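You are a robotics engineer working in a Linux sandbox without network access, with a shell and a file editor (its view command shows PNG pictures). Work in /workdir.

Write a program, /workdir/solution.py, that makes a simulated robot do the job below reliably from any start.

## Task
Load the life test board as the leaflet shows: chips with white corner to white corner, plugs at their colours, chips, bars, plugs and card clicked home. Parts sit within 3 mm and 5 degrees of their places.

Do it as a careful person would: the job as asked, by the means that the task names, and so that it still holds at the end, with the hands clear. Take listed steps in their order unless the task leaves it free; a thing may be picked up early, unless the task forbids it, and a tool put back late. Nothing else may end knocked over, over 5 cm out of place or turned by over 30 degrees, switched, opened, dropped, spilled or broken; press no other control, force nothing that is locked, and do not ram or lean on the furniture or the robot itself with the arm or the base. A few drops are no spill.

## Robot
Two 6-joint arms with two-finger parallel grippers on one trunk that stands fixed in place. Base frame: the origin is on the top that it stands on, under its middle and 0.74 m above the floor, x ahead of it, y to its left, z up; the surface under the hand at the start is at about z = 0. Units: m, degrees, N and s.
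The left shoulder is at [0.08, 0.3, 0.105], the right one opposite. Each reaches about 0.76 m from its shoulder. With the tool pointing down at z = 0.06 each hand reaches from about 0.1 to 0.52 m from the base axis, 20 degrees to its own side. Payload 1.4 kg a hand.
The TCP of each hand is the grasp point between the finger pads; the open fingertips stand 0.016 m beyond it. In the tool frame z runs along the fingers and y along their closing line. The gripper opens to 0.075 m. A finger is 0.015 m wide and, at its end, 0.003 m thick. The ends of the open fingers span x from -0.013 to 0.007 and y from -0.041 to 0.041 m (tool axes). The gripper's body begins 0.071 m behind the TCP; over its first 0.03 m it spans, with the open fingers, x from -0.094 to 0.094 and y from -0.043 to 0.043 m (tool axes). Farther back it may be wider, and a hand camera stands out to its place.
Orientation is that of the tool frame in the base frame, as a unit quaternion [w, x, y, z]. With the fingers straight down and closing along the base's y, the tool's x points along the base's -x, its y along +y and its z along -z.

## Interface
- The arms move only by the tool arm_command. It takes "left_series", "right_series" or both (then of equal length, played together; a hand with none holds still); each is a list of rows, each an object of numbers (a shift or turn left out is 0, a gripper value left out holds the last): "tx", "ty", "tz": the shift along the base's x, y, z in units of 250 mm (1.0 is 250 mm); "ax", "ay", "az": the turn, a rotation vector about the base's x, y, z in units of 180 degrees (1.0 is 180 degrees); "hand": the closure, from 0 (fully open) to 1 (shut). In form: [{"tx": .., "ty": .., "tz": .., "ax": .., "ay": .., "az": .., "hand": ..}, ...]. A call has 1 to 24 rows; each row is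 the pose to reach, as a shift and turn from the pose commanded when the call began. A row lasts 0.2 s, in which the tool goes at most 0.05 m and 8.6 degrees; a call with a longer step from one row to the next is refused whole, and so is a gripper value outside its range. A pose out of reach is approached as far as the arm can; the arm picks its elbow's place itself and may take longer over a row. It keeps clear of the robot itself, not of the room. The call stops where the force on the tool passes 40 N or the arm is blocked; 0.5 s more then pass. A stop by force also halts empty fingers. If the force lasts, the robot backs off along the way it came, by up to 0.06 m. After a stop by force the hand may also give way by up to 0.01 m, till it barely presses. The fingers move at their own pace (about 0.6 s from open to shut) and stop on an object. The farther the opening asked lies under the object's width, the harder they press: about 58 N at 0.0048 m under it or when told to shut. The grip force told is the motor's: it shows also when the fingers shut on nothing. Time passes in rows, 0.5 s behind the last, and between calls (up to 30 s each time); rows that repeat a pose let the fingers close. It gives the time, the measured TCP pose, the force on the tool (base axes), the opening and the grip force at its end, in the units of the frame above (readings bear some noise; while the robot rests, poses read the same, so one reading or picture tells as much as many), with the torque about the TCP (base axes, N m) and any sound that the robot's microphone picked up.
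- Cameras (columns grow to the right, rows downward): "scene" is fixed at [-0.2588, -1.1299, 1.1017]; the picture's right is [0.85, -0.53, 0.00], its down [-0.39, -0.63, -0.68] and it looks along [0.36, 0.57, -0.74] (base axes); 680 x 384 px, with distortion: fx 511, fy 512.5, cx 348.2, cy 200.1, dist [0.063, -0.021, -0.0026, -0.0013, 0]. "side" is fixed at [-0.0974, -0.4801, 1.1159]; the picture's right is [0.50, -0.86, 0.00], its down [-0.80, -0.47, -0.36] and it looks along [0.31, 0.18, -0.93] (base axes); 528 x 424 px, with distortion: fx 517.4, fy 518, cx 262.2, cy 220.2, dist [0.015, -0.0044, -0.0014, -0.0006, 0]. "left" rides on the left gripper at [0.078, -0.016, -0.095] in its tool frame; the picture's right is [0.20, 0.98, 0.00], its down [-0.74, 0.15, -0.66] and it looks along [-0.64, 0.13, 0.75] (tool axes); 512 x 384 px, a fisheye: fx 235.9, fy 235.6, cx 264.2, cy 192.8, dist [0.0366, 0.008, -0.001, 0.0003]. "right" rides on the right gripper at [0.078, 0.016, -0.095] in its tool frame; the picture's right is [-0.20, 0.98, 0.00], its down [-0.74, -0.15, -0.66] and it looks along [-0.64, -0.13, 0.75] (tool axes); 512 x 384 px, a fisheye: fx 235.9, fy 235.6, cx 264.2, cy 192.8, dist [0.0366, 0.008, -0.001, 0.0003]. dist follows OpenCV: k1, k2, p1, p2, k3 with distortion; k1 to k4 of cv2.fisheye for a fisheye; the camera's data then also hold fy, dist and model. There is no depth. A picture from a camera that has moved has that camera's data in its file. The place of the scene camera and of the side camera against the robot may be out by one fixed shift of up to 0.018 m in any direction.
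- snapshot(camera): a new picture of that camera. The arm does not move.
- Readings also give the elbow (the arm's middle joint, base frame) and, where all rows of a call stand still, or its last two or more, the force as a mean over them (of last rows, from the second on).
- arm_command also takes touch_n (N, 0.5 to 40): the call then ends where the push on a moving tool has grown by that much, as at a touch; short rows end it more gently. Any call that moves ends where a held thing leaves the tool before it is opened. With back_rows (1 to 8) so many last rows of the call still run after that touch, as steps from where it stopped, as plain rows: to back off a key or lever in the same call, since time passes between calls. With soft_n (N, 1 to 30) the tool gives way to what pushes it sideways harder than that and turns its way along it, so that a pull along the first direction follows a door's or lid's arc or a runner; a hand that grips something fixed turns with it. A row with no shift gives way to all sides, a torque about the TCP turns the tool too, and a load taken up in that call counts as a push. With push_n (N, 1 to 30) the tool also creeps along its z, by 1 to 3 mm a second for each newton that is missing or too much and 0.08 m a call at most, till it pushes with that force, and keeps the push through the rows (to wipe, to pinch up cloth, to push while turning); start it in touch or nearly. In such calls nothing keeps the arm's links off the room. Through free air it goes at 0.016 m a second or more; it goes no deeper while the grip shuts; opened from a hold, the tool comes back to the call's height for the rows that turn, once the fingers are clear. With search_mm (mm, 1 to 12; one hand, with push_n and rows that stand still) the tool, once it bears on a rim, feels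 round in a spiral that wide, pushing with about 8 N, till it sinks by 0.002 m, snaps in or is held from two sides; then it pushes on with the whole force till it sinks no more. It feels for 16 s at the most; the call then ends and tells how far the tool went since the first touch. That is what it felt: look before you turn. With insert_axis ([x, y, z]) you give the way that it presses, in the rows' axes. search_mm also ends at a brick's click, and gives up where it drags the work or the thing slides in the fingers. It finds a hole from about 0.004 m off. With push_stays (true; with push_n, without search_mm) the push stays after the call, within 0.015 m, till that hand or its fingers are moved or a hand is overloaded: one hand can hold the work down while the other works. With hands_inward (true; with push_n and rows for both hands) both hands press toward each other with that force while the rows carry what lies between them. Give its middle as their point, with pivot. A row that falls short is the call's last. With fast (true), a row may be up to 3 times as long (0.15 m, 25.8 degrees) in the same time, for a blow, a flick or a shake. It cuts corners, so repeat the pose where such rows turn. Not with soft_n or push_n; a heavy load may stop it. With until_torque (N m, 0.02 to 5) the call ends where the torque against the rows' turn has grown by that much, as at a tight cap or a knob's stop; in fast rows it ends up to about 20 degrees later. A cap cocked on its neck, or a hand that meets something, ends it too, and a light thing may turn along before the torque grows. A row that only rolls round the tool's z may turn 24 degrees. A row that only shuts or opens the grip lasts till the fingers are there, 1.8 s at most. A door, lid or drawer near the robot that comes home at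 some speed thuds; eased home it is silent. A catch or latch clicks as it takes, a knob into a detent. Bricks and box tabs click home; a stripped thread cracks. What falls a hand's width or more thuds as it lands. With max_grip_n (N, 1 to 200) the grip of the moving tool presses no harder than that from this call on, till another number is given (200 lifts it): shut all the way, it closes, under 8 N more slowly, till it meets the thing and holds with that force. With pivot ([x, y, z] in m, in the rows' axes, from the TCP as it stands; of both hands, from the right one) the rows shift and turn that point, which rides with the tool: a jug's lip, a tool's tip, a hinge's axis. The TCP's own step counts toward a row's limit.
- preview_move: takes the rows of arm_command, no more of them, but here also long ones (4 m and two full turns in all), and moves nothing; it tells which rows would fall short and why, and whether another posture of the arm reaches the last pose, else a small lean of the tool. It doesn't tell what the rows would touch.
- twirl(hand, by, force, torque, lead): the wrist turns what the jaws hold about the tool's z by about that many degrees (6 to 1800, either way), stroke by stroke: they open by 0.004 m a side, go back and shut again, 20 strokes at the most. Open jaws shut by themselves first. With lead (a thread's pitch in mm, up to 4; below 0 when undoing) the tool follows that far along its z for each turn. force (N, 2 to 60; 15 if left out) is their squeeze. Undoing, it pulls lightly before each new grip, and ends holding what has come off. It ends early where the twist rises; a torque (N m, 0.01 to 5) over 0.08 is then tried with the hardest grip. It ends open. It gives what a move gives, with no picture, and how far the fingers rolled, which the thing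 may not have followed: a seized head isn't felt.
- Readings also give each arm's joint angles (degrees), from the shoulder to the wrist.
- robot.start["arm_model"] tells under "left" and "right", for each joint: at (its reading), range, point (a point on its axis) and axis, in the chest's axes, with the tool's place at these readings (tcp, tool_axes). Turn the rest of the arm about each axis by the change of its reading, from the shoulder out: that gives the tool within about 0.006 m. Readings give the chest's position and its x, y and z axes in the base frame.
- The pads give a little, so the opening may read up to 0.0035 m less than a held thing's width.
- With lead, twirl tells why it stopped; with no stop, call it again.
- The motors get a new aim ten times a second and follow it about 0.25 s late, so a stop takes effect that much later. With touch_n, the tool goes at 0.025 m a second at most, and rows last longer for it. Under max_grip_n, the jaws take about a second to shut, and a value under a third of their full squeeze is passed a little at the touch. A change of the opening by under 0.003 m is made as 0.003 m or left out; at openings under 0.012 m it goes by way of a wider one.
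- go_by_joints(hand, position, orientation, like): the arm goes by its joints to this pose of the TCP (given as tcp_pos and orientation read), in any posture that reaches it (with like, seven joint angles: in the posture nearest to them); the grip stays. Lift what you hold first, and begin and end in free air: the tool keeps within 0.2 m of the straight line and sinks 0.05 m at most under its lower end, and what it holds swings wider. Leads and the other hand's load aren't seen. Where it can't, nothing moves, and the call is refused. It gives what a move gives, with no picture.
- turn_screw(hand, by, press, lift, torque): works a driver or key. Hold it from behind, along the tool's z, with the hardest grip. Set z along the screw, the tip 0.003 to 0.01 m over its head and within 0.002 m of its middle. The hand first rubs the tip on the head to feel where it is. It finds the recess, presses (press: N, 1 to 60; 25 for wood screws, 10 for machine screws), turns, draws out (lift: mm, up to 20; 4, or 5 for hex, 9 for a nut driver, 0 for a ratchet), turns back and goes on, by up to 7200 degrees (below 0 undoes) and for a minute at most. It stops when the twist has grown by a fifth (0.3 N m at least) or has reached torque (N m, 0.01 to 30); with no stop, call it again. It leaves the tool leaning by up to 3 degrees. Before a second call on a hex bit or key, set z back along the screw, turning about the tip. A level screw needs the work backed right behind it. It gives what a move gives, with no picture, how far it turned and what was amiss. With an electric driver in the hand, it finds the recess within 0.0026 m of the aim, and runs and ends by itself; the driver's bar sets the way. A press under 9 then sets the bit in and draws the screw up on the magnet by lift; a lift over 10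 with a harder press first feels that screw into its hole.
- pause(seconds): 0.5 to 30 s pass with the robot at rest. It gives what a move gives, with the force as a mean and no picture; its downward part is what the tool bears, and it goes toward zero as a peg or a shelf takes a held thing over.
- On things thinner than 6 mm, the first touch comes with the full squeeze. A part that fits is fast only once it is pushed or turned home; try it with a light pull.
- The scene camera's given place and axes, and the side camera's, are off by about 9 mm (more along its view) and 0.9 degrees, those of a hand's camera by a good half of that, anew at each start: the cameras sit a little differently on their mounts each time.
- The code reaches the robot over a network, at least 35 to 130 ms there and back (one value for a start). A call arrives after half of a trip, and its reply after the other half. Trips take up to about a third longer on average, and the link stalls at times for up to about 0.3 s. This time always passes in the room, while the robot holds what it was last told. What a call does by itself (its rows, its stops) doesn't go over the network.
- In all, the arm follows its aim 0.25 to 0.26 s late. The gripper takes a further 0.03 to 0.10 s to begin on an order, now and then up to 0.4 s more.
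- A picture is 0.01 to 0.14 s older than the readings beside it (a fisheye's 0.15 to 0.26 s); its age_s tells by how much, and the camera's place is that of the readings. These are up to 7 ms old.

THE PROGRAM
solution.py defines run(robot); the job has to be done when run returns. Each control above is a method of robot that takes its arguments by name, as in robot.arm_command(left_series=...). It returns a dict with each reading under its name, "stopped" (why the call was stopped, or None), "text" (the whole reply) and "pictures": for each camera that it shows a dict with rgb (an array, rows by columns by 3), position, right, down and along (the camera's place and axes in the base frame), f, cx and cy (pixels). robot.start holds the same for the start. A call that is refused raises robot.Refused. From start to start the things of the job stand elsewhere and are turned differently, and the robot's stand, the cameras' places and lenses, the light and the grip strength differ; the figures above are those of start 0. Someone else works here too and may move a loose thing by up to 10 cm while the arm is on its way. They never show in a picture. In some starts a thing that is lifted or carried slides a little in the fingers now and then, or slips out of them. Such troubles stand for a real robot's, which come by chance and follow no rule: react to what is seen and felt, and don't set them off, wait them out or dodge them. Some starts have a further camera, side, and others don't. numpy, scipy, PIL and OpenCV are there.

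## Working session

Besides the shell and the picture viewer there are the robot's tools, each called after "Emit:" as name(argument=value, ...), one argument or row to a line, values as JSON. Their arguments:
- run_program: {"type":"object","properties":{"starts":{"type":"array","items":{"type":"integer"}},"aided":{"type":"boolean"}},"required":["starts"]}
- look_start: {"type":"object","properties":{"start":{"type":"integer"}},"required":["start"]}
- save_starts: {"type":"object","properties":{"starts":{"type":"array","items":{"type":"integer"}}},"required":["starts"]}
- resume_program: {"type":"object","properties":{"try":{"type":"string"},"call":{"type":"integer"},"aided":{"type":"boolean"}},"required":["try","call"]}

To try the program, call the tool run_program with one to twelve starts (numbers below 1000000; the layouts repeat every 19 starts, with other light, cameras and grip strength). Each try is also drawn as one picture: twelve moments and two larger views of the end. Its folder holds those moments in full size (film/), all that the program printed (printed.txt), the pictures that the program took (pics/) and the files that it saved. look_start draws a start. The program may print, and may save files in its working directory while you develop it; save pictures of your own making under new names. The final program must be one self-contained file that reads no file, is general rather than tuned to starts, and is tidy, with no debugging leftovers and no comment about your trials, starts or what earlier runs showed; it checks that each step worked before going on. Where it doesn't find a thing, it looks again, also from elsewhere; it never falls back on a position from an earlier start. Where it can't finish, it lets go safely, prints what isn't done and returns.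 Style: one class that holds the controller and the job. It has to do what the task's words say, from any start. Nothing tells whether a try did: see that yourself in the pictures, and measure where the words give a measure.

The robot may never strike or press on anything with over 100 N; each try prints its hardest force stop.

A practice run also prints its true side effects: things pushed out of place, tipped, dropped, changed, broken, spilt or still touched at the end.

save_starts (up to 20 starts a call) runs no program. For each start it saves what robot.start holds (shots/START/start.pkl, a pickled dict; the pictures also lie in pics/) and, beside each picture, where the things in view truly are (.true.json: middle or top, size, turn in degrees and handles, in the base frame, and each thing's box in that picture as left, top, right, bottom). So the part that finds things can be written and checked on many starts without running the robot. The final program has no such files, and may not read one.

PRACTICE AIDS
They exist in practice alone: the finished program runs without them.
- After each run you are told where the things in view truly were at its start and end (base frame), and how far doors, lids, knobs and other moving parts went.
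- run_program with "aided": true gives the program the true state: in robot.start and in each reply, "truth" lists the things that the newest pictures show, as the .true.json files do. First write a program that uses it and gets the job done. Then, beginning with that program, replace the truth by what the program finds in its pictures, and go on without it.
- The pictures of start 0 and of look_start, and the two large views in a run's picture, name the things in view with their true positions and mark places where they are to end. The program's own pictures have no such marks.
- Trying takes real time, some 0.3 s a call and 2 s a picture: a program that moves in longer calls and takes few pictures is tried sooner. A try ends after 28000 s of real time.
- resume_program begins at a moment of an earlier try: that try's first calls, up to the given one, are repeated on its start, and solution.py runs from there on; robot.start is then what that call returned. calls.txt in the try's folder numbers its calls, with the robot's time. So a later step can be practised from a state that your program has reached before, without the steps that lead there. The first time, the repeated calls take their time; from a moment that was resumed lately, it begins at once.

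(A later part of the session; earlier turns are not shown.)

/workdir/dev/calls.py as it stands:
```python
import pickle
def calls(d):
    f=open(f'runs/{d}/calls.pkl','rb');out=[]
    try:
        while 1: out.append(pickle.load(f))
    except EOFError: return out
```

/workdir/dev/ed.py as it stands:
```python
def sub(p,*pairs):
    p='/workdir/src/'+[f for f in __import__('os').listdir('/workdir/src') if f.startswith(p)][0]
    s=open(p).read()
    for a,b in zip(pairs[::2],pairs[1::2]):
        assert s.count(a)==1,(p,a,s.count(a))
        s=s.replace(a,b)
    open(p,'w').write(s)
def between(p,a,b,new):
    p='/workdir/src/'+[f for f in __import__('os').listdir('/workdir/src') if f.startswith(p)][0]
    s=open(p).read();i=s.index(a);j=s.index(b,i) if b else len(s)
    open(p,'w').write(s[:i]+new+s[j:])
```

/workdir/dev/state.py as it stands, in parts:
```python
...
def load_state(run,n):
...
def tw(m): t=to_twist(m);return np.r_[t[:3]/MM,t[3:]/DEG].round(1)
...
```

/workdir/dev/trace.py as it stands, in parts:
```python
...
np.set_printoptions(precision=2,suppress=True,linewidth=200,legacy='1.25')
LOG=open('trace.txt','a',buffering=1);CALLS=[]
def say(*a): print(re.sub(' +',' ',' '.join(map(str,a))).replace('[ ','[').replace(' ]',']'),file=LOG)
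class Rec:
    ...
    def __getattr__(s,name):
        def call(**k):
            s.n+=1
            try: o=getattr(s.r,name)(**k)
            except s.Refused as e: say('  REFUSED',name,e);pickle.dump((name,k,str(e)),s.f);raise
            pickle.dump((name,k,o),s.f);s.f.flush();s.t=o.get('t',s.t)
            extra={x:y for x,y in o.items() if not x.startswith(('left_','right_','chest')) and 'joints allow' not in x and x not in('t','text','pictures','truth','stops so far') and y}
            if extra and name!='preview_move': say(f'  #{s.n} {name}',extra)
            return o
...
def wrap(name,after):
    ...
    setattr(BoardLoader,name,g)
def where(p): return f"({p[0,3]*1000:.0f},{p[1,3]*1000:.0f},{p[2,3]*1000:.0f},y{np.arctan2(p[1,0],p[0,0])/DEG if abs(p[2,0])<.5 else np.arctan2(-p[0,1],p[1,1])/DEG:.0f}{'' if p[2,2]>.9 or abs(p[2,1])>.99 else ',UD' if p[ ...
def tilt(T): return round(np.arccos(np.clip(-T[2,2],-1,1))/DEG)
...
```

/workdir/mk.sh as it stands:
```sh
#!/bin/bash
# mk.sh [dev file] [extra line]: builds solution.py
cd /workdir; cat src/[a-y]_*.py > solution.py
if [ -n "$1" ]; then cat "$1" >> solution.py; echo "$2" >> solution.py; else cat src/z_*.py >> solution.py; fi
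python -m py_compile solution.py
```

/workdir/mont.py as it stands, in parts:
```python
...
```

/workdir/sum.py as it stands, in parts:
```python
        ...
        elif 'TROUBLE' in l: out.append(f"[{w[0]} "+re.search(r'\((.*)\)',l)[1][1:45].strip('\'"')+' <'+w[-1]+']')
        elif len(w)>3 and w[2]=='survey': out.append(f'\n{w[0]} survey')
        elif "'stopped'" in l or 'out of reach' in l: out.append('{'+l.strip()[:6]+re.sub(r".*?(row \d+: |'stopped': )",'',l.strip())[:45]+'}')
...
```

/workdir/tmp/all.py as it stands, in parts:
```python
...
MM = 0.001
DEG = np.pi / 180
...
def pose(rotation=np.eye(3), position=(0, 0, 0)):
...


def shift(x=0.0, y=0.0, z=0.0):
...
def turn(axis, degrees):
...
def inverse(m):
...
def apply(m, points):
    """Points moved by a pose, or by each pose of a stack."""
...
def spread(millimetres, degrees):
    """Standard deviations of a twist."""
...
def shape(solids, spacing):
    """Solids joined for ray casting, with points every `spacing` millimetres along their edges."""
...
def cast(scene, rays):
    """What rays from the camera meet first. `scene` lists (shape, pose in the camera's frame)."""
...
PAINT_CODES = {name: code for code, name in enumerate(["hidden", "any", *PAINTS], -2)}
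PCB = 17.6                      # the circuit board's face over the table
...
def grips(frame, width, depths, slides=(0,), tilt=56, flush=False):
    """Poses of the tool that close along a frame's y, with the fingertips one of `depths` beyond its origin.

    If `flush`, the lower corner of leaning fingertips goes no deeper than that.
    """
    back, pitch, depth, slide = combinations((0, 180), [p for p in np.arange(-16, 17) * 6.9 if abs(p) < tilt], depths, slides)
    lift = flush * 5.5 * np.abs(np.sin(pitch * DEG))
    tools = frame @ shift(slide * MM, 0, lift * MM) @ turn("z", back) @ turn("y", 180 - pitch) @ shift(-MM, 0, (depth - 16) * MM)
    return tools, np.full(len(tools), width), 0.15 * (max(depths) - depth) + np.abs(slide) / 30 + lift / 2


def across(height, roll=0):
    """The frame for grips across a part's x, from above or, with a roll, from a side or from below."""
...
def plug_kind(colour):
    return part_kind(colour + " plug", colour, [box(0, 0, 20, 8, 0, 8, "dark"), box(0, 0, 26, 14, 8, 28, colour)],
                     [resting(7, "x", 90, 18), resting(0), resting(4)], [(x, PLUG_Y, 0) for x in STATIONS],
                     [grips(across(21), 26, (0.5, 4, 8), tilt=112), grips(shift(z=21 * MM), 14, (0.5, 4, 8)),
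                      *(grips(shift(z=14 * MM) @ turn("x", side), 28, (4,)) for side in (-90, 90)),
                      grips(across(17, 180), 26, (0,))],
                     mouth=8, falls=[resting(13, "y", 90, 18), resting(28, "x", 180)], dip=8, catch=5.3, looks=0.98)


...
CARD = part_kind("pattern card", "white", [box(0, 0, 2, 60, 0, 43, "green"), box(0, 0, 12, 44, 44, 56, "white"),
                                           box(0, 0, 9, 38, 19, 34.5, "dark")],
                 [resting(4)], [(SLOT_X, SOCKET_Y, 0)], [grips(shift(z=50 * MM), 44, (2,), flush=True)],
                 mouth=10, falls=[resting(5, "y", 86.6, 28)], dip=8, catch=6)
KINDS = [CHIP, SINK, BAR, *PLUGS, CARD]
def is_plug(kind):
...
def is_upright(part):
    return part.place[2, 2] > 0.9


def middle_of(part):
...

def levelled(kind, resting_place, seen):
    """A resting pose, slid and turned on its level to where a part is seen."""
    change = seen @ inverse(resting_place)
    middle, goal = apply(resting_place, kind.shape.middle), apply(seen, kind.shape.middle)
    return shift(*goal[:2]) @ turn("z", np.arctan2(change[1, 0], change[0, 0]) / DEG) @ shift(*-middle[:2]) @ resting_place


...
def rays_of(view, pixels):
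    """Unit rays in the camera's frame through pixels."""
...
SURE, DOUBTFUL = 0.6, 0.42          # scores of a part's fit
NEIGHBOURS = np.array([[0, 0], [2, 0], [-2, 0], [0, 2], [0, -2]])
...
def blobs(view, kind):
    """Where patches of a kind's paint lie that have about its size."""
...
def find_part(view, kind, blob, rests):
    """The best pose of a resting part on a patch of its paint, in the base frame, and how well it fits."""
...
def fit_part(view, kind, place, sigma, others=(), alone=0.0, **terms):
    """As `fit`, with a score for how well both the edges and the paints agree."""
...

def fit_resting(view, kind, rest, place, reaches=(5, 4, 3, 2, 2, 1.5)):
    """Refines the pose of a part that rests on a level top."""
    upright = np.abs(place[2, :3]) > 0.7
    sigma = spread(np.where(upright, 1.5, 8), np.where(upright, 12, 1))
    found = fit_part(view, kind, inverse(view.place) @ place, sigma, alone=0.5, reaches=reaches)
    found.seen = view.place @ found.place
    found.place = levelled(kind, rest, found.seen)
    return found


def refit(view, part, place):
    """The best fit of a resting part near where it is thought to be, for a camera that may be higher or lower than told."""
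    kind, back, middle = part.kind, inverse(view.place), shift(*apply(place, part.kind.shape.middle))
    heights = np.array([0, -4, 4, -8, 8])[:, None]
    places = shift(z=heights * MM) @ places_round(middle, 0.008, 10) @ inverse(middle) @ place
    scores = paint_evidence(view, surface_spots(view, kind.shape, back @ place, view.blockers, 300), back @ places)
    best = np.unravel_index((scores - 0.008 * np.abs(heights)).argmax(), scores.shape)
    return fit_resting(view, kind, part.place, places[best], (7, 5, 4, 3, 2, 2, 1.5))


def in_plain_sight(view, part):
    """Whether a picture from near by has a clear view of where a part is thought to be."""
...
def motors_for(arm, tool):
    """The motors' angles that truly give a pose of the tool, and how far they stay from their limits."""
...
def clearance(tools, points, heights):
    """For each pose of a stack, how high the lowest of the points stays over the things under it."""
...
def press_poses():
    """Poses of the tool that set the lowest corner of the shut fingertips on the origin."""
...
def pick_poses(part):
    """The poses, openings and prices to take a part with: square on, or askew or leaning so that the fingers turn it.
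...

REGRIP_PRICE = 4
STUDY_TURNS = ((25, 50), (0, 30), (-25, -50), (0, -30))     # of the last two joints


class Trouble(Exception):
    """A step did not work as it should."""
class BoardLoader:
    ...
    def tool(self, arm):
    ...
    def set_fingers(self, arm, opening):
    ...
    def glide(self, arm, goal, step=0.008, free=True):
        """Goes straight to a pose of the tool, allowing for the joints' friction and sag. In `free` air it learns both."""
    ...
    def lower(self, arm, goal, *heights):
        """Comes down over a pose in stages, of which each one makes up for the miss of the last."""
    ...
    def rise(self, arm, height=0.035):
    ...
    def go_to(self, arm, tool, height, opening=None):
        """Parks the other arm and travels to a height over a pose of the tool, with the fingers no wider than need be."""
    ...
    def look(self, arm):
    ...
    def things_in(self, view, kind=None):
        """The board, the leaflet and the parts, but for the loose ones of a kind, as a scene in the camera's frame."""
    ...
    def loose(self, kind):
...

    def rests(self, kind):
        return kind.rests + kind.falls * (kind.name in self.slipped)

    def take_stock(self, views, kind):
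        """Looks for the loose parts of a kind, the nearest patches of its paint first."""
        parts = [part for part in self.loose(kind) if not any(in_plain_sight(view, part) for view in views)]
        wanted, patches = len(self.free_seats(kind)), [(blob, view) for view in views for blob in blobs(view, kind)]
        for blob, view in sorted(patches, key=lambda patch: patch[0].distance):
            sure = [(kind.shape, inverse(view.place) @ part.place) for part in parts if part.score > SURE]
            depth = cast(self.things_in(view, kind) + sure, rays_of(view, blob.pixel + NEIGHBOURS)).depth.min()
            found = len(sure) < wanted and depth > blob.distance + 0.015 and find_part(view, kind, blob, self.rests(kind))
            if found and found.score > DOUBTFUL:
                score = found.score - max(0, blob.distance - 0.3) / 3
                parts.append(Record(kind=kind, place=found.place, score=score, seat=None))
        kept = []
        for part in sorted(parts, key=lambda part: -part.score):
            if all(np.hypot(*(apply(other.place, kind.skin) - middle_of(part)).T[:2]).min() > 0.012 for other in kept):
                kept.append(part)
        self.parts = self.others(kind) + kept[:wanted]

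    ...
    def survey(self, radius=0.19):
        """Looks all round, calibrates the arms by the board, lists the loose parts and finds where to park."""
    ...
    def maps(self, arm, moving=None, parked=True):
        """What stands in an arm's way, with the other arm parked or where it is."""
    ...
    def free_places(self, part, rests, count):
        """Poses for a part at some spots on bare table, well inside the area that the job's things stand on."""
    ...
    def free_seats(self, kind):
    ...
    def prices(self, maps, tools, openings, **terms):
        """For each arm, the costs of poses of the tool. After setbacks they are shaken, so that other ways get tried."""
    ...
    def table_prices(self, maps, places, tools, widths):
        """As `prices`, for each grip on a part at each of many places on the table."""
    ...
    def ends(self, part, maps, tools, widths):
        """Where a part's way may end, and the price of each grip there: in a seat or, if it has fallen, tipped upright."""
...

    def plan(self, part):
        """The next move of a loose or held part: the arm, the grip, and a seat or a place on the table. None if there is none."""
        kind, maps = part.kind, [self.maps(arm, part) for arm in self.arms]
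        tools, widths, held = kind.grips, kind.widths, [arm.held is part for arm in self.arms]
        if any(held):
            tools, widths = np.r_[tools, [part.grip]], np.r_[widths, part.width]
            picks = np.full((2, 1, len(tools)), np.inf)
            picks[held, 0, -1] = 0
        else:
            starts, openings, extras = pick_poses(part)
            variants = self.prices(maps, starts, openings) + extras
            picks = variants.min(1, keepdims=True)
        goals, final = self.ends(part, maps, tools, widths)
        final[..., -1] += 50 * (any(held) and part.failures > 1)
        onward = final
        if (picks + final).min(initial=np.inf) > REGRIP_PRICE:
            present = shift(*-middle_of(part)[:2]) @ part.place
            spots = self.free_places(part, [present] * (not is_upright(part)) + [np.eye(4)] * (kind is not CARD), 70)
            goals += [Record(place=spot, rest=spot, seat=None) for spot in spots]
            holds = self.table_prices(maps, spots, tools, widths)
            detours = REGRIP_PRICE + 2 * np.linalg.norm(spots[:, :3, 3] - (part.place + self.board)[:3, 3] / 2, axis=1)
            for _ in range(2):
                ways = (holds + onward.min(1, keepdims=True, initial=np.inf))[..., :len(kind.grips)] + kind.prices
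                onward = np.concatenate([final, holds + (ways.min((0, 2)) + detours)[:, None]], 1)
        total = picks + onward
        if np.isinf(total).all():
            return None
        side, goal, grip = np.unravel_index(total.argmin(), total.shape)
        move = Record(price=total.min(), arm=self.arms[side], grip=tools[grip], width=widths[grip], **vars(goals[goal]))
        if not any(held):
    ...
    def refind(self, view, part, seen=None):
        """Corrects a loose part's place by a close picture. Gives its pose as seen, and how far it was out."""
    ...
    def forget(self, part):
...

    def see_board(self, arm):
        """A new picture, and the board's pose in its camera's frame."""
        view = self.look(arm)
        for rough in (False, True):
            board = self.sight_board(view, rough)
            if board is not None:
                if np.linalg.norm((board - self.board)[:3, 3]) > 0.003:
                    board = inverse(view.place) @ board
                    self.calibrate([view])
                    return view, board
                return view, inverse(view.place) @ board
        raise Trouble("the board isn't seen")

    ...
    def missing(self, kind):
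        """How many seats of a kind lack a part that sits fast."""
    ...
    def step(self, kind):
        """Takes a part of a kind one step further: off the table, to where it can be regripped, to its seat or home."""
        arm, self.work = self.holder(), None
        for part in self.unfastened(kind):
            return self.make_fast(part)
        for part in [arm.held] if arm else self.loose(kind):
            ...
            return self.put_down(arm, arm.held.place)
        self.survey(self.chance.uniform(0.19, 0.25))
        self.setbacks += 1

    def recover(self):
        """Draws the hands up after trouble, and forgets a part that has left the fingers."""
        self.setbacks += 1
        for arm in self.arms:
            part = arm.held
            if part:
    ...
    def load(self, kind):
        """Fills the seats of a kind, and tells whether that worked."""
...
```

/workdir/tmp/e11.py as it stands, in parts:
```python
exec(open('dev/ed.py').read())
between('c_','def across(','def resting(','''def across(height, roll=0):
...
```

View /workdir/runs/037_start166/film.png

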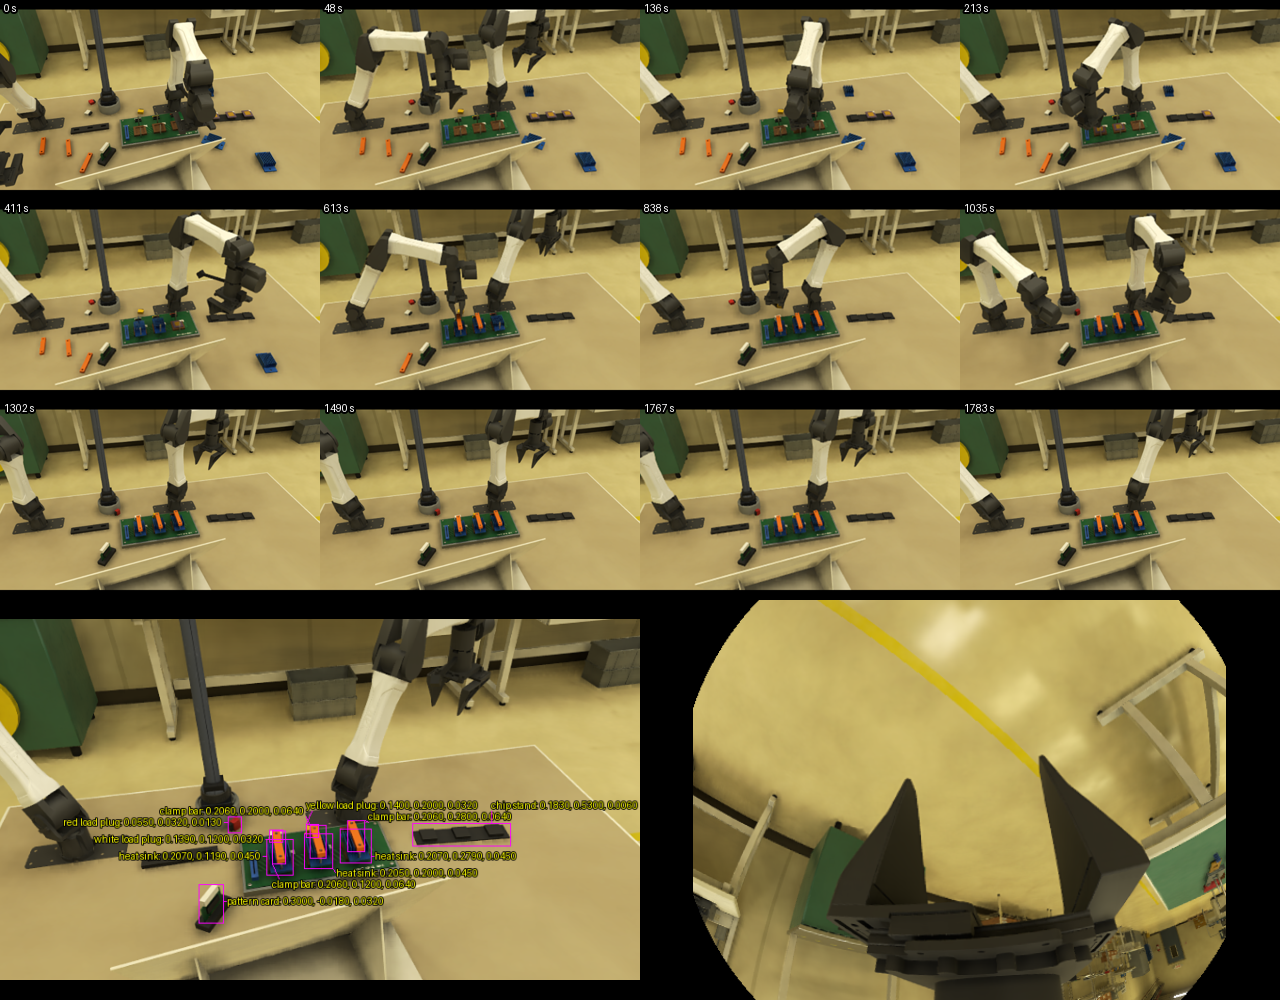

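```bash
cd /workdir && cat > tmp/z6.py <<'E'
import glob,re
n=0
for f in sorted(glob.glob('runs/*/trace.txt')):
    L=open(f).read().splitlines();picks=0;last=''
    for i,l in enumerate(L):
        if ' plan ' in l and ' held ' not in l and 'inf' not in l: picks+=1;last=l
        if 'left the tool' in l:
            tr=[m for m in L[i:i+4] if 'TROUBLE' in m]
            print(f[5:-10],'pick',picks,re.search(r'row \d+',l)[0],' '.join(last.split()[3:])[:95],'<',tr[0].split('< load step')[-1][:30] if tr else '')
E
python tmp/z6.py; ls runs | wc -l
```

```text
016_start19 pick 19 row 1 white plug (366,-216,0,y28) price 5.5 right skew0 open44 w26 tilt 0>0 to (189,-430,18,y-90) sea < 
017_start20 pick 3 row 5 yellow plug (95,-470,7,y-13) price 21.7 right skew0 open44 w26 tilt 35>55 to (120,-595,0,y60) s <  pick rise glide send
019_start45 pick 15 row 8 yellow plug (190,-595,0,y-150) price 12.1 right skew0 open32 w14 tilt 21>21 to (188,-348,18,y90 <  insert enter go_to travel sen
019_start48 pick 1 row 5 chip (184,180,12,y-90) price 3.9 left skew0 open58 w40 tilt 14>14 to (256,-120,23,y-90) seat <  pick rise glide send
019_start48 pick 3 row 5 chip (85,-105,0,y-60) price 2.8 right skew0 open58 w40 tilt 0>0 to (256,-120,23,y-90) seat <  pick rise glide send
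025_start91 pick 6 row 7 heat sink (6,544,0,y79) price 1.8 left skew0 open62 w44 tilt 0>0 to (209,121,32,y-89) seat <  insert enter go_to travel sen
025_start91 pick 10 row 5 heat sink (75,482,0,y32) price 26.2 left skew0 open62 w44 tilt 21>21 to (207,280,32,y-89) seat <  pick rise glide send
026_start88 pick 18 row 15 yellow plug (365,-280,0,y150) price 3.0 right skew0 open32 w14 tilt 7>7 to (189,-50,18,y-90) se <  put_down go_to travel send
026_start91 pick 3 row 5 chip (225,490,0,y30) price 4.8 left skew0 open58 w40 tilt 0>0 to (208,201,26,y-89) seat <  pick rise glide send
026_start91 pick 17 row 1 white plug (254,-56,7,y30) price 21.1 right skew0 open44 w26 tilt 35>55 to (225,-35,0,y-150) sp <  pick set_fingers send
031_start117 pick 11 row 5 yellow plug (102,-486,7,y-3) price 21.8 right skew0 open46 w28 tilt 0>0 to (274,-631,7,y-93) sp <  pick rise glide send
034_start144 pick 18 row 5 red plug (260,-70,0,y180) price 10.9 right skew0 open32 w14 tilt 34>34 to (138,279,18,y-90) sea <  insert enter go_to travel sen
036_start158 pick 5 row 5 heat sink (366,384,0,y41) price 2.0 left skew0 open62 w44 tilt 7>7 to (256,-50,32,y90) seat <  pick rise glide send
036_start164 pick 15 row 5 white plug (110,118,7,y147) price 18.7 left skew0 open44 w26 tilt 42>48 to (188,-129,18,y90) se <  pick rise glide send
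037_start166 pick 6 row 5 heat sink (440,554,0,y85) price 6.5 left skew0 open62 w44 tilt 7>7 to (206,280,32,y90) seat <  pick rise glide send
037_start166 pick 16 row 24 red plug (-68,-69,7,y27) price 33.1 right skew11 open38 w26 tilt 49>41 to (190,-70,0,y-120) spo <  put_down go_to travel send
103
```

```bash
cd /workdir && cp -r src bak/src_k && python - <<'E'
exec(open('dev/ed.py').read())
sub('c_','''grips(shift(z=21 * MM), 14, (0.5, 4, 8)),''','''grips(shift(z=21 * MM), 14, (0.5, 4, 8), tilt=63),''')
sub('c_','''def levelled(''','''def is_level(place):
    return np.abs(place[2, :3]).max() > 0.998


def slants(kind, level):
    """Poses of a part that lies any way up over a level, as it may where it has fallen onto other things."""
    turns = turn("x", np.arccos(np.linspace(1, -1, 80)) / DEG) @ turn("z", 137.5 * np.arange(80))
    return shift(z=level - apply(turns, kind.shape.corners)[..., 2].min(1)) @ turns


def stopovers(part):
    """The ways to lay a part on the table for a new grip: much as it lies now, upright, or half way to that."""
    kind, upright = part.kind, [np.eye(4)] * (part.kind is not CARD)
    lying = list(kind.rests[0] @ kind.twins) * is_plug(kind)
    rests = upright + lying + [fall @ twin for fall in kind.falls for twin in kind.twins]
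    nearest = max(rests, key=lambda rest: rest[2, :3] @ part.place[2, :3])
    return upright + [nearest] * (not is_upright(part)) + lying * bool(nearest[2, 2] < -0.9)


def levelled(''')
sub('o_','''            present = shift(*-middle_of(part)[:2]) @ part.place
            spots = self.free_places(part, [present] * (not is_upright(part)) + [np.eye(4)] * (kind is not CARD), 70)
''','''            spots = self.free_places(part, stopovers(part), 70)
''')
sub('c_','''    return part.place[2, 2] > 0.9
''','''    return part.place[2, 2] > 0.7
''')
between('e_','def fit_resting','def refit','''def fit_resting(view, kind, rest, place, reaches=(5, 4, 3, 2, 2, 1.5)):
    """Refines the pose of a loose part. One that rests on a level top keeps its height and stays level."""
    level, upright = is_level(rest), np.abs(place[2, :3]) > 0.7
    sigma = spread(np.where(upright, 1.5, 8), np.where(upright, 12, 1)) if level else spread(6, 12)
    found = fit_part(view, kind, inverse(view.place) @ place, sigma, alone=0.5 * level, reaches=reaches)
    found.seen = view.place @ found.place
    found.place = levelled(kind, rest, found.seen) if level else found.seen
    found.score -= 0.08 * (not level)
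    return found


''')
between('n_','    def rests(self','        kept = []','''    def may_have_fallen(self, kind):
        return kind.name in self.slipped or self.setbacks >= 2

    def rests(self, kind):
        return kind.rests + kind.falls * self.may_have_fallen(kind)

    def explain(self, view, kind, blob, known, slanting):
        """The fit of a part to a patch of its paint that no `known` thing accounts for, or None."""
        hit = cast(known, rays_of(view, blob.pixel + NEIGHBOURS))
        bare = hit.depth.min() > blob.distance + 0.015
        if not slanting:
            return find_part(view, kind, blob, self.rests(kind)) if bare else None
        alike = [PAINT_CODES[paint] for paint in (kind.paint, "any", "paper")]
        if blob.distance > 0.4 or np.isin(hit.paint[hit.item >= 0], alike).any():
            return None
        return find_part(view, kind, blob, slants(kind, 0 if bare else PCB * MM))

    def take_stock(self, views, kind):
        """Looks for the loose parts of a kind, the nearest patches of its paint first."""
        parts = [part for part in self.loose(kind) if not any(in_plain_sight(view, part) for view in views)]
        wanted, patches = len(self.free_seats(kind)), [(blob, view) for view in views for blob in blobs(view, kind)]
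        for slanting in range(1 + self.may_have_fallen(kind)):
            for blob, view in sorted(patches, key=lambda patch: patch[0].distance):
                sure = [(kind.shape, inverse(view.place) @ part.place) for part in parts if part.score > SURE]
                found = len(sure) < wanted and self.explain(view, kind, blob, self.things_in(view, kind) + sure, slanting)
                if found and found.score > DOUBTFUL:
                    score = found.score - max(0, blob.distance - 0.3) / 3
                    parts.append(Record(kind=kind, place=found.place, score=score, seat=None))
''')
sub('o_','''    def plan(self, part):''','''    def plan_shove(self, part):
        """The arm, the first pose of its shut fingers and the stroke that shove a part towards open table, or None."""
        middle, points, tips = middle_of(part), apply(part.place, part.kind.skin), press_poses()[::3]
        beside, without = ([self.maps(arm, moving) for arm in self.arms] for moving in (None, part))
        choices = [(np.inf, None)]
        for heading in turn("z", np.arange(0, 360, 20))[:, :3, 0]:
            way = pose(position=np.outer((0.015, 0.03, SHOVE), heading)) @ part.place
            if clearance(way, part.kind.skin, without[0].tight).min() > -3 * MM:
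                behind = ((middle - points) @ heading).max() + 0.01
                starts, stroke = shift(*middle - behind * heading) @ tips, shift(*(0.01 + SHOVE) * heading)
                costs = self.prices(beside, starts, 4) + self.prices(without, stroke @ starts, 4)
                costs += self.prices(without, between(np.eye(4), stroke, 0.5) @ starts, 4)
                costs += sum(10 * (clearance(way, part.kind.skin, heights)[-1] < -3 * MM)
                             for heights in (without[0].wide, without[0].far, without[0].remote))
                side, index = np.unravel_index(costs.argmin(), costs.shape)
                choices.append((costs.min(), Record(arm=self.arms[side], start=starts[index], stroke=stroke)))
        return min(choices, key=lambda choice: choice[0])[1]

    def plan(self, part):''')
sub('m_','''REGRIP_PRICE = 4
''','''REGRIP_PRICE = 4
SHOVE = 0.045                                               # how far a part is shoved that no grip reaches
''')
sub('p_','''    def see_board(''','''    def shove(self, part, move):
        """Pushes a part along with the shut fingers, and looks where it has got to."""
        arm, planned = move.arm, middle_of(part)
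        self.go_to(arm, move.start, 0.035, 0)
        seen = self.refind(self.look(arm), part)[0]
        start = shift(*np.clip(apply(seen, part.kind.shape.middle) - planned, -0.004, 0.004)) @ move.start
        self.lower(arm, start, 20, 8, 0)
        self.glide(arm, move.stroke @ start, 0.005, free=False)
        self.rise(arm, 0.06)
        self.slipped.add(part.kind.name)
        self.forget(part)
        self.take_stock([self.look(arm)], part.kind)

    def see_board(''','''        self.survey(self.chance.uniform(0.19, 0.25))
        self.setbacks += 1
''','''        self.setbacks += 1
        for part in self.loose(kind):
            move = self.plan_shove(part)
            if move:
                return self.shove(part, move)
        return self.survey(self.chance.uniform(0.19, 0.25))
''')
E
cat tmp/t34.py; cat > tmp/z7.py <<'E'
exec(open('pre.py').read()); exec(open('dev/state.py').read())
J=load_state('037_start166',822);p=J.loose(KINDS[5])[0];J.setbacks=0
t=time.time();print(J.plan(p),time.time()-t);t=time.time();m=J.plan_shove(p);print(time.time()-t,m and (m.arm.side,tw(m.start),m.start[:3,2],m.stroke[:3,3],motors_for(m.arm,m.start)))
for rest in p.kind.falls:
  for yaw in (0,50,130,220):
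    p.place=shift(.2,-.2)@turn('z',yaw)@rest;t=time.time();m=J.plan(p);print(yaw,m and (round(m.price),m.arm.side,m.width,m.place[2,:3]),round(time.time()-t))
E
python tmp/z7.py
```

```text
import sys;__name__='x';exec(open('tmp/t15.py').read().replace("first>(20 if 'plug' in k.name else 12)","True"))
for s in map(int,sys.argv[1:]):
    J=world(s);t0=time.time()
    for i,p in enumerate(J.parts):
        p.place=shift(*middle_of(p)[:2]+(.0,.0))@turn('z',np.arctan2(p.place[1,0],p.place[0,0])/DEG)@p.kind.falls[i%len(p.kind.falls)]
    J.ground[:]=FREE
    print(s,simulate(J),round(time.time()-t0),flush=True)
None 1.6049678325653076
0.7707970142364502 None
0 (25, 'right', 14, array([0., 0., 1.])) 1
50 (29, 'right', 14, array([0., 0., 1.])) 1
130 (27, 'right', 14, array([0., 0., 1.])) 1
220 (32, 'left', 28, array([-1.,  0.,  0.])) 1
0 None 2
50 None 1
130 None 1
220 None 1
```

```bash
cd /workdir && python - <<'E'
exec(open('dev/ed.py').read())
sub('c_','grips(across(17, 180), 26, (0,))','grips(across(17, 180), 26, (0, -4))')
E
cat >> tmp/z7.py <<'E'
J=load_state('037_start166',822);part=J.loose(KINDS[5])[0];J.setbacks=0;self=J
middle, points, tips = middle_of(part), apply(part.place, part.kind.skin), press_poses()
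beside, without = ([self.maps(arm, moving) for arm in self.arms] for moving in (None, part))
print(middle)
for a in range(0,360,20):
    heading=turn('z',a)[:3,0]
    way = pose(position=np.outer((0.015, 0.03, SHOVE), heading)) @ part.place
    behind = ((middle - points) @ heading).max() + 0.01
    starts, stroke = shift(*middle - behind * heading) @ tips, shift(*(0.01 + SHOVE) * heading)
    A,B=np.isfinite(self.prices(beside, starts, 4)),np.isfinite(self.prices(without, stroke @ starts, 4))
    print(a,(clearance(way, part.kind.skin, without[0].tight)/MM).round(),A.sum(1),B.sum(1),(A&B).sum(1))
E
python tmp/z7.py
```

```text
None 1.5397863388061523
0.7306628227233887 None
0 (25, 'right', 14, array([0., 0., 1.])) 1
50 (29, 'right', 14, array([0., 0., 1.])) 1
130 (27, 'right', 14, array([0., 0., 1.])) 1
220 (32, 'left', 28, array([-1.,  0.,  0.])) 1
0 None 2
50 None 2
130 None 2
220 None 2
[0.056 0.032 0.013]
0 [0. 0. 0.] [0 0] [312 287] [0 0]
20 [  0.   0. -13.] [0 0] [339 304] [0 0]
40 [0. 0. 0.] [0 0] [355 301] [0 0]
60 [0. 0. 0.] [0 0] [322 264] [0 0]
80 [0. 0. 0.] [0 0] [293 210] [0 0]
100 [0. 0. 0.] [0 0] [225 144] [0 0]
120 [0. 0. 0.] [35  7] [ 87 104] [7 0]
140 [-60. -60. -12.] [30  2] [0 4] [0 0]
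160 [-60. -60. -60.] [38 21] [0 0] [0 0]
180 [ -60. -150. -150.] [120 100] [0 0] [0 0]
200 [ -60. -150. -198.] [67 53] [0 0] [0 0]
220 [ -60. -150. -198.] [12 19] [0 0] [0 0]
240 [ -60. -150. -150.] [126 130] [0 0] [0 0]
260 [ -60. -100. -100.] [138 134] [0 0] [0 0]
280 [-60. -60. -60.] [49 62] [20 18] [1 7]
300 [-37.   0.   0.] [ 0 32] [181 202] [ 0 18]
320 [0. 0. 0.] [0 0] [244 254] [0 0]
340 [0. 0. 0.] [0 0] [272 274] [0 0]
```

```bash
cd /workdir && python - <<'E'
exec(open('dev/ed.py').read())
sub('o_','press_poses()[::3]','press_poses()','''if clearance(way, part.kind.skin, without[0].tight).min() > -3 * MM:''','''if clearance(way, (part.kind.skin + part.kind.shape.middle) / 2, without[0].tight).min() > -3 * MM:''')
E
cat > tmp/z7.py <<'E'
exec(open('pre.py').read()); exec(open('dev/state.py').read())
J=load_state('037_start166',822);p=J.loose(KINDS[5])[0];J.setbacks=0;k=p.kind
t=time.time();m=J.plan_shove(p);print(time.time()-t,m and (m.arm.side,tw(m.start),m.start[:3,2],m.stroke[:3,3],motors_for(m.arm,m.start)))
p.place=shift(.2,-.2)@turn('z',50)@k.falls[1]
maps=[J.maps(a,p) for a in J.arms]
s,o,e=pick_poses(p);pk=np.isfinite(J.prices(maps,s,o)+e).any((0,1))
def desc(m): return sorted({(int(k.widths[i]),round(np.arctan2(k.grips[i][2,0],-k.grips[i][2,2])/DEG),round(apply(k.grips[i],(.001,0,.016))[2]/MM)) for i in np.flatnonzero(m) if k.grips[i][2,2]>.3})
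print('pick',desc(pk))
for r in stopovers(p):
    sp=J.free_places(p,[r],70);h=np.isfinite(J.table_prices(maps,sp,k.grips,k.widths)).any((0,1));print(r[2,:3],desc(h))
E
python tmp/z7.py
```

```text
2.048008918762207 ('right', array([ 46.5,  59.4,  29. , 130.4, -97.4, -28.9]), array([-0.422,  0.002, -0.907]), array([ 0.028, -0.048,  0.   ]), (array([ 84.243,  32.31 ,  85.942,  62.001,  63.157, -22.313]), 25.99864448812977))
pick [(26, -173, 13), (26, -173, 17), (26, -166, 13), (26, -166, 17), (26, -159, 13), (26, -159, 17), (26, -152, 13), (26, -152, 17), (26, -146, 14), (26, -146, 17), (26, -139, 14), (26, 125, 15), (26, 132, 14), (26, 132, 17), (26, 139, 14), (26, 139, 17), (26, 146, 14), (26, 146, 17), (26, 152, 13), (26, 152, 17), (26, 159, 13), (26, 159, 17), (26, 166, 13), (26, 166, 17), (26, 173, 13), (26, 173, 17), (26, 180, 13), (26, 180, 17)]
[0. 0. 1.] []
[ 0.  0. -1.] [(26, -173, 13), (26, -173, 17), (26, -166, 13), (26, -166, 17), (26, -159, 13), (26, -159, 17), (26, -152, 13), (26, -152, 17), (26, -146, 14), (26, -146, 17), (26, -139, 14), (26, 125, 15), (26, 132, 14), (26, 132, 17), (26, 139, 14), (26, 139, 17), (26, 146, 14), (26, 146, 17), (26, 152, 13), (26, 152, 17), (26, 159, 13), (26, 159, 17), (26, 166, 13), (26, 166, 17), (26, 173, 13), (26, 173, 17), (26, 180, 13), (26, 180, 17)]
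[0. 1. 0.] [(26, -139, 14), (26, -139, 17), (26, -132, 14), (26, -132, 17), (26, -125, 15), (26, -125, 17), (26, -110, 21), (26, -110, 22), (26, 110, 21), (26, 110, 22), (26, 125, 15), (26, 125, 17)]
[ 0. -1.  0.] [(26, -139, 14), (26, -139, 17), (26, -132, 14), (26, -132, 17), (26, -125, 15), (26, -125, 17), (26, -110, 21), (26, -110, 22), (26, 110, 21), (26, 110, 22), (26, 125, 15), (26, 125, 17)]
```

```bash
cd /workdir && cat > tmp/z7.py <<'E'
exec(open('pre.py').read()); exec(open('dev/state.py').read())
J=load_state('037_start166',822);p=J.loose(KINDS[5])[0];J.setbacks=0;k=p.kind
p.place=shift(.2,-.2)@turn('z',50)@k.falls[1]
maps=[J.maps(a,p) for a in J.arms]
def desc(m): return sorted({(int(k.widths[i]),round(np.arccos(-k.grips[i][2,2])/DEG)) for i in np.flatnonzero(m)})
g,final=J.ends(p,maps,k.grips,k.widths);print('seat',desc(np.isfinite(final).any((0,1))))
s,o,e=pick_poses(p);pk=np.isfinite(J.prices(maps,s,o)+e).any(1)
H=[]
for r in stopovers(p):
    sp=J.free_places(p,[r],70);H.append(np.isfinite(J.table_prices(maps,sp,k.grips,k.widths)))
print('ud>ly',[desc(x) for x in H[1].any(1)&H[2].any(1)],'pick>ly',[desc(x) for x in pk&H[2].any(1)],'ly>up',[desc(x) for x in H[0].any(1)&H[2].any(1)])
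for nm,h in (('ud',H[1]),('ly',H[2])): print(nm,[(i,round(np.arccos(-k.grips[i][2,2])/DEG),round(k.grips[i][2,0],1),round(apply(k.grips[i],(.001,0,.016))[2]/MM)) for i in np.flatnonzero(h.any((0,1))) if .5<k.grips[i][2,2]<.85])
E
python tmp/z7.py
```

```text
seat [(14, 34)]
ud>ly [[(26, 125)], [(26, 125), (26, 139)]] pick>ly [[], [(26, 125), (26, 139)]] ly>up [[], [(26, 41), (26, 55)]]
ud [(385, 139, -0.7, 14), (386, 146, -0.6, 17), (387, 146, -0.6, 14), (406, 146, 0.6, 17), (407, 146, 0.6, 14), (408, 139, 0.7, 17), (409, 139, 0.7, 14), (410, 132, 0.7, 17), (411, 132, 0.7, 14), (413, 125, 0.8, 15), (419, 139, -0.7, 14), (420, 146, -0.6, 17), (421, 146, -0.6, 14), (440, 146, 0.6, 17), (441, 146, 0.6, 14), (442, 139, 0.7, 17), (443, 139, 0.7, 14), (444, 132, 0.7, 17), (445, 132, 0.7, 14), (447, 125, 0.8, 15)]
ly [(380, 125, -0.8, 17), (381, 125, -0.8, 15), (382, 132, -0.7, 17), (383, 132, -0.7, 14), (384, 139, -0.7, 17), (385, 139, -0.7, 14), (446, 125, 0.8, 17), (447, 125, 0.8, 15)]
```

```bash
cd /workdir && python - <<'E'
exec(open('dev/ed.py').read())
sub('o_','for _ in range(2):','for _ in range(4):')
E
cat tmp/t15.py | head -60; time python tmp/t34.py 0 5 6 11 14 | cut -c1-900
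```

```text
exec(open("dev/off.py").read())
K={k.name:k for k in KINDS}
BO={5:(.36,.276,45),6:(.24,-.05,-90),12:(.24,-.05,-90),10:(.24,-.2,-90),13:(.24,-.2,-90),11:(.2,.2,-90),14:(.2,.2,-90),15:(.2,.2,-90)}
LF={5:(.218,.593,24),12:(.523,.053,-89),13:(.538,-.077,-92)}
def world(s,dx=0,dy=0):
    S=pickle.load(open(f'shots/{s}/start.pkl','rb'));J=BoardLoader(Fake(S));D=shift(dx,dy)
    x,y,a=BO.get(s,(.24,-.35,-90));J.board=D@shift(x,y)@turn('z',a)
    J.ground[:]=FREE;J.labels=np.eye(3)[::-1];pts=[]
    if s in LF: J.leaflet=D@shift(*LF[s][:2])@turn('z',LF[s][2])
    for t in truth(s):
        P=D@shift(*t['centre'][:2])@turn('z',t['yaw'])
        if 'leaf' in t['name']: J.leaflet=P;continue
        pts.append(t['centre'])
        if t['name'] in NAME:
            k=K[NAME[t['name']]];rest=k.rests[0] if 'plug' not in k.name else k.rests[0] if t['tilt'] else k.rests[2]
            J.parts.append(Record(kind=k,place=P@rest,seat=None))
        else:
            g=paint_cells(np.zeros(MAP_SIZE,np.uint8),apply(P,box(0,0,*np.array(t['size'][:2])*1000,0,1,'dark').corners),1);J.ground[g>0]=HOLDER
    J.work_area=np.r_[pts,apply(J.board,BOARD.corners),list(SHOULDERS.values())]
    for a in J.arms:
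        a.parking=lookout(a,(124 if a.side=="left" else -124) if not(s==5 and a.side=='left') else 28,.35 if not(s==5 and a.side=='left') else .19)
    return J
def tilt(T): return round(np.arccos(np.clip(-T[2,2],-1,1))/DEG)
def simulate(J):
    out=[]
    for k in KINDS:
        for p in [p for p in J.parts if p.kind is k]:
            txt=k.name[:2]+':'
            for step in range(5):
                m=J.plan(p)
                if not m: txt+='FAIL(%.0f,%.0f)'%tuple(p.place[:2,3]/MM);break
                txt+=f"{m.arm.side[0].upper()}{tilt(p.place@m.grip)}{'s' if apart(m.start,m.grip)[1]>5 else ''}>{tilt(m.place@m.grip)}"+(f"({m.price:.0f})" if step==0 else '')
                if step==0: first=m.price
                p.place=m.place if m.seat is not None else m.rest
                if m.seat is not None: p.seat=m.seat;break
            if 'FAIL' in txt or first>(20 if 'plug' in k.name else 12): out.append(txt)
    return ' '.join(out)
if __name__=='__main__':
  for s in map(int,sys.argv[1:]):
    J=world(s);t0=time.time()
    print(s,len(J.parts),simulate(J),flush=True)
Still running in the background as job /tmp/bash_jobs.1000/8a8619177d3e (pid 5859).
```

```bash
cat /tmp/bash_jobs.1000/8a8619177d3e/stdout /tmp/bash_jobs.1000/8a8619177d3e/stderr | tail -n +38 | cut -c1-600; ps aux --sort=-%cpu | head -3 | cut -c1-150
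```

```text
if __name__=='__main__':
  for s in map(int,sys.argv[1:]):
    J=world(s);t0=time.time()
    print(s,len(J.parts),simulate(J),flush=True)
USER       PID %CPU %MEM    VSZ   RSS TTY      STAT START   TIME COMMAND
```

```bash
cat /tmp/bash_jobs.1000/8a8619177d3e/stdout /tmp/bash_jobs.1000/8a8619177d3e/stderr | tail -n +42 | cut -c1-700
```

```text
0 ch:L48>55(17)R7>7 ch:L48>55(17)R0>0 ch:R48>55(17)R0>0R0>0 he:R55>55(18)R0>0 he:L0>40(3)R7>7 he:L55>55(17)R0>0 cl:R21>55(7)R7>7 cl:R7>52(5)R7>7 cl:R0>52(5)R0>0 wh:R41>49(30)L49>41R0>0 ye:R35>55(17)R0>0 re:R49>41(12) pa:FAIL(316,-542) 156
5 ch:R48>55(17)R0>0L0>0 ch:L48>55(17)L14>14 ch:R48>55(17)R0>0L0>0 he:L55>55(18)L14>14 he:R7>40(3)L0>0 he:L35s>35(83)L55>55L14>14 cl:L14s>53(11)L0>0 cl:L41s>41(23)L0>52L7>7 cl:L48s>48(26)L0>52L7>7 wh:L28s>28(41)L41>49R35>55L7>7 ye:L49>41(17)L7>7 re:L49>41(12) pa:FAIL(483,418) 221
6 ch:L48>55(18)L0>0 ch:L48>55(19)L0>0 ch:R48>55(17)R0>0 he:L55>55(17)L7>7 he:L0>40(3)L7>7 he:L7>7(21)L55>55L14>14 cl:R0>52(5)L0>0 cl:R14>53(6)L7>7 cl:R0>52(5)L14>14 wh:R0s>0(34)R41>49L49>41 ye:L35>35(25)L49>41L7>7 re:R35>55(16)R0>0 pa:R31>55(17) 111
11 ch:L48>55(17)L0>0 ch:L48>55(17)L0>0 ch:L0>0(20)L48>55L0>0L7>7 he:L55>55(17)L0>0 he:L0>40(3)L0>0 he:L55>55(21)L0>0 cl:L0>52(5)L0>0 cl:R0>52(6)R7>7 cl:R0>52(5)L14>14 wh:R55>35(36)R35>55L0>0 ye:R49s>41(25)L0>0 re:L35s>35(34)R35>55R34>34 pa:R31>55(16) 132
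14 ch:L0>0(20)L48>55L14>14 ch:L0>0(20)L48>55L0>0L0>0 ch:L48>55(17)L0>0L7>7 he:L55>55(18)L0>0 he:L0>40(2)L0>0 he:L55>55(17)L0>0 cl:R7>52(6)L7>7 cl:R0>52(5)L0>0 cl:L7>52(6)L0>0 wh:R55>35(37)R49>41L0>0 ye:L35s>35(27)L49>41L0>0 re:R42s>42(37)R35>55R34>34 pa:R31>31(26)R31>55 163

real	13m2.998s
user	12m25.701s
sys	0m34.152s
```

```bash
cd /workdir && cat > tmp/z8.py <<'E'
exec(open('pre.py').read()); exec(open('dev/state.py').read())
for run,n in (('036_start161',715),('036_start157',965),('036_start162',700),('036_start158',836)):
    J=load_state(run,n);k=CARD;p=J.loose(k)[0];J.setbacks=0
    k.grips,k.widths,k.prices=grips(shift(z=50*MM),44,(2,),(0,-3,3),flush=True)
    maps=[J.maps(a,p) for a in J.arms]
    def desc(m): return sorted({(round(np.arcsin(k.grips[i][2,0])/DEG),round(apply(k.grips[i],(.001,0,.016))[0]*np.sign(k.grips[i][0,2])/MM)) for i in np.flatnonzero(m) if k.grips[i][2,2]>-.85})
    g,final=J.ends(p,maps,k.grips,k.widths);print(run,J.missing(KINDS[5]),'seat',desc(np.isfinite(final).any((0,1))))
    sp=J.free_places(p,k.falls,30);print(' ly',desc(np.isfinite(J.table_prices(maps,sp,k.grips,k.widths)).any((0,1))))
E
python tmp/z8.py
```

```text
036_start161 0 seat [(-48, -2), (-48, 1), (-48, 4), (-41, -2), (-41, 1), (-41, 4), (-34, -2), (-34, 1), (-34, 4)]
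 ly [(-55, -1), (-55, 2), (-48, -2), (35, -2), (41, -2), (48, -2), (48, 1), (55, -1), (55, 2)]
036_start157 1 seat [(-48, -2), (-48, 1), (-48, 4), (-41, -2), (-41, 1), (-41, 4), (-34, -2), (-34, 1), (-34, 4)]
 ly [(-55, -1), (-55, 2), (-48, -2), (-48, 1), (35, -2), (35, 1), (41, -2), (41, 1), (48, -2), (48, 1), (55, -1), (55, 2)]
036_start162 0 seat [(-41, -2), (-41, 1), (-41, 4), (-34, -2), (-34, 1), (-34, 4), (35, -2), (35, 1), (35, 4)]
 ly [(-55, -1), (-55, 2), (-48, -2), (35, -2), (41, -2), (48, -2), (48, 1), (55, -1), (55, 2)]
036_start158 1 seat [(-55, -1), (-55, 2), (-55, 5), (-48, -2), (-48, 1), (-48, 4), (-41, -2), (-41, 1), (-41, 4), (-34, -2), (-34, 1), (-34, 4), (35, -2), (35, 1), (35, 4), (41, -2), (41, 1), (41, 4), (48, -2), (48, 1), (48, 4), (55, -1), (55, 2), (55, 5)]
 ly [(-55, -1), (-55, 2), (-48, -2), (35, -2), (35, 1), (41, -2), (41, 1), (48, -2), (48, 1), (55, -1), (55, 2)]
```

```bash
cd /workdir && python - <<'E'
exec(open('dev/ed.py').read())
sub('c_','44, (2,), flush=True)','44, (2,), (0, -3, 3), flush=True)','np.abs(slide) / 30','np.abs(slide) ** 0.5 / 6')
E
cat >> dev/trace.py <<'E'
wrap('plan_shove',lambda J,m,p:f"{p.kind.name} {m and (m.arm.side,tilt(m.start),(m.stroke[:2,3]/MM).round())}")
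E
python - <<'E'
s=open('/workdir/dev/trace.py').read()
s=s.replace("""{'' if p[2,2]>.9 or abs(p[2,1])>.99 else""","""{'' if p[2,2]>.99 or abs(p[2,1])>.99 else""")
s=s.replace("pickle.dump((name,k,o),s.f);s.f.flush()","TRUTH.update({t['name']+str(t.get('id','')):t for t in o.get('truth') or []});pickle.dump((name,k,o),s.f);s.f.flush()").replace("CALLS=[]","CALLS=[];TRUTH={}")
open('/workdir/dev/trace.py','w').write(s)
E
cat > dev/drop.py <<'E'
SKIP=['x'];DROPS={'chip':1,'heat sink':2,'clamp bar':1,'white plug':1,'yellow plug':1,'red plug':1,'pattern card':1};DONE=set();RNG=[]
_travel=BoardLoader.travel
def travel(J,arm,goal):
    p=arm.held
    if not RNG: RNG.append(np.random.default_rng(int(abs(J.robot.start['left_tcp_pos'][0]*1e4+J.robot.start['left_tcp_pos'][2]*1e7))))
    if not p or DROPS[p.kind.name]<=0 or (p.kind.name,J.missing(p.kind)) in DONE: return _travel(J,arm,goal)
    DROPS[p.kind.name]-=1;DONE.add((p.kind.name,J.missing(p.kind)))
    def send(a,path,*r,**k):
        del J.send
        P=np.vstack([np.linspace(u,v,int(np.abs(u-v).max()/2)+2) for u,v in zip([a.aim,*path],path)]);i=int(len(P)*RNG[0].uniform(0,.8))
        J.send(a,list(P[:i+1][::-4][::-1]));J.set_fingers(a,p.width+4);say(f'#{J.robot.n} DROP',p.kind.name,where(J.tool(a)@inverse(p.grip)));J.set_fingers(a,0)
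        raise Trouble('dropped')
    J.send=send
    try: _travel(J,arm,goal)
    finally: J.__dict__.pop('send',None)
_ds=dump_state
def dump_state(J):
    s=J.__dict__.pop('send',None);b=_ds(J)
    if s: J.send=s
    return b
BoardLoader.travel=travel
E
./mk.sh dev/trace.py "$(cat dev/drop.py)"; python - <<'E'
s=open('/workdir/sum.py').read()
s=s.replace("""        elif len(w)>3 and w[2]=='survey'""","""        elif ' DROP ' in l or 'plan_shove' in l: out.append(l.strip())
        elif len(w)>3 and w[2]=='survey'""")
open('/workdir/sum.py','w').write(s)
E
python -c "
import json;print(json.load(open('/workdir/shots/0/pics/000_scene.true.json')))" | cut -c1-500
```

```text
{'time_s': 0.0, 'things': [{'name': 'heat sink', 'centre': [0.345, 0.092, 0.013], 'size': [0.044, 0.086, 0.026], 'yaw': -12.0, 'tilt': 0, 'foot_top_z': [0.0, 0.026]}, {'name': 'heat sink', 'centre': [0.1, 0.072, 0.013], 'size': [0.044, 0.086, 0.026], 'yaw': 66.0, 'tilt': 0, 'foot_top_z': [0.0, 0.026], 'box': [237, 132, 264, 149]}, {'name': 'heat sink', 'centre': [0.438, -0.177, 0.013], 'size': [0.044, 0.086, 0.026], 'yaw': 173.0, 'tilt': 0, 'foot_top_z': [0.0, 0.026], 'box': [371, 139, 397, 163]
```

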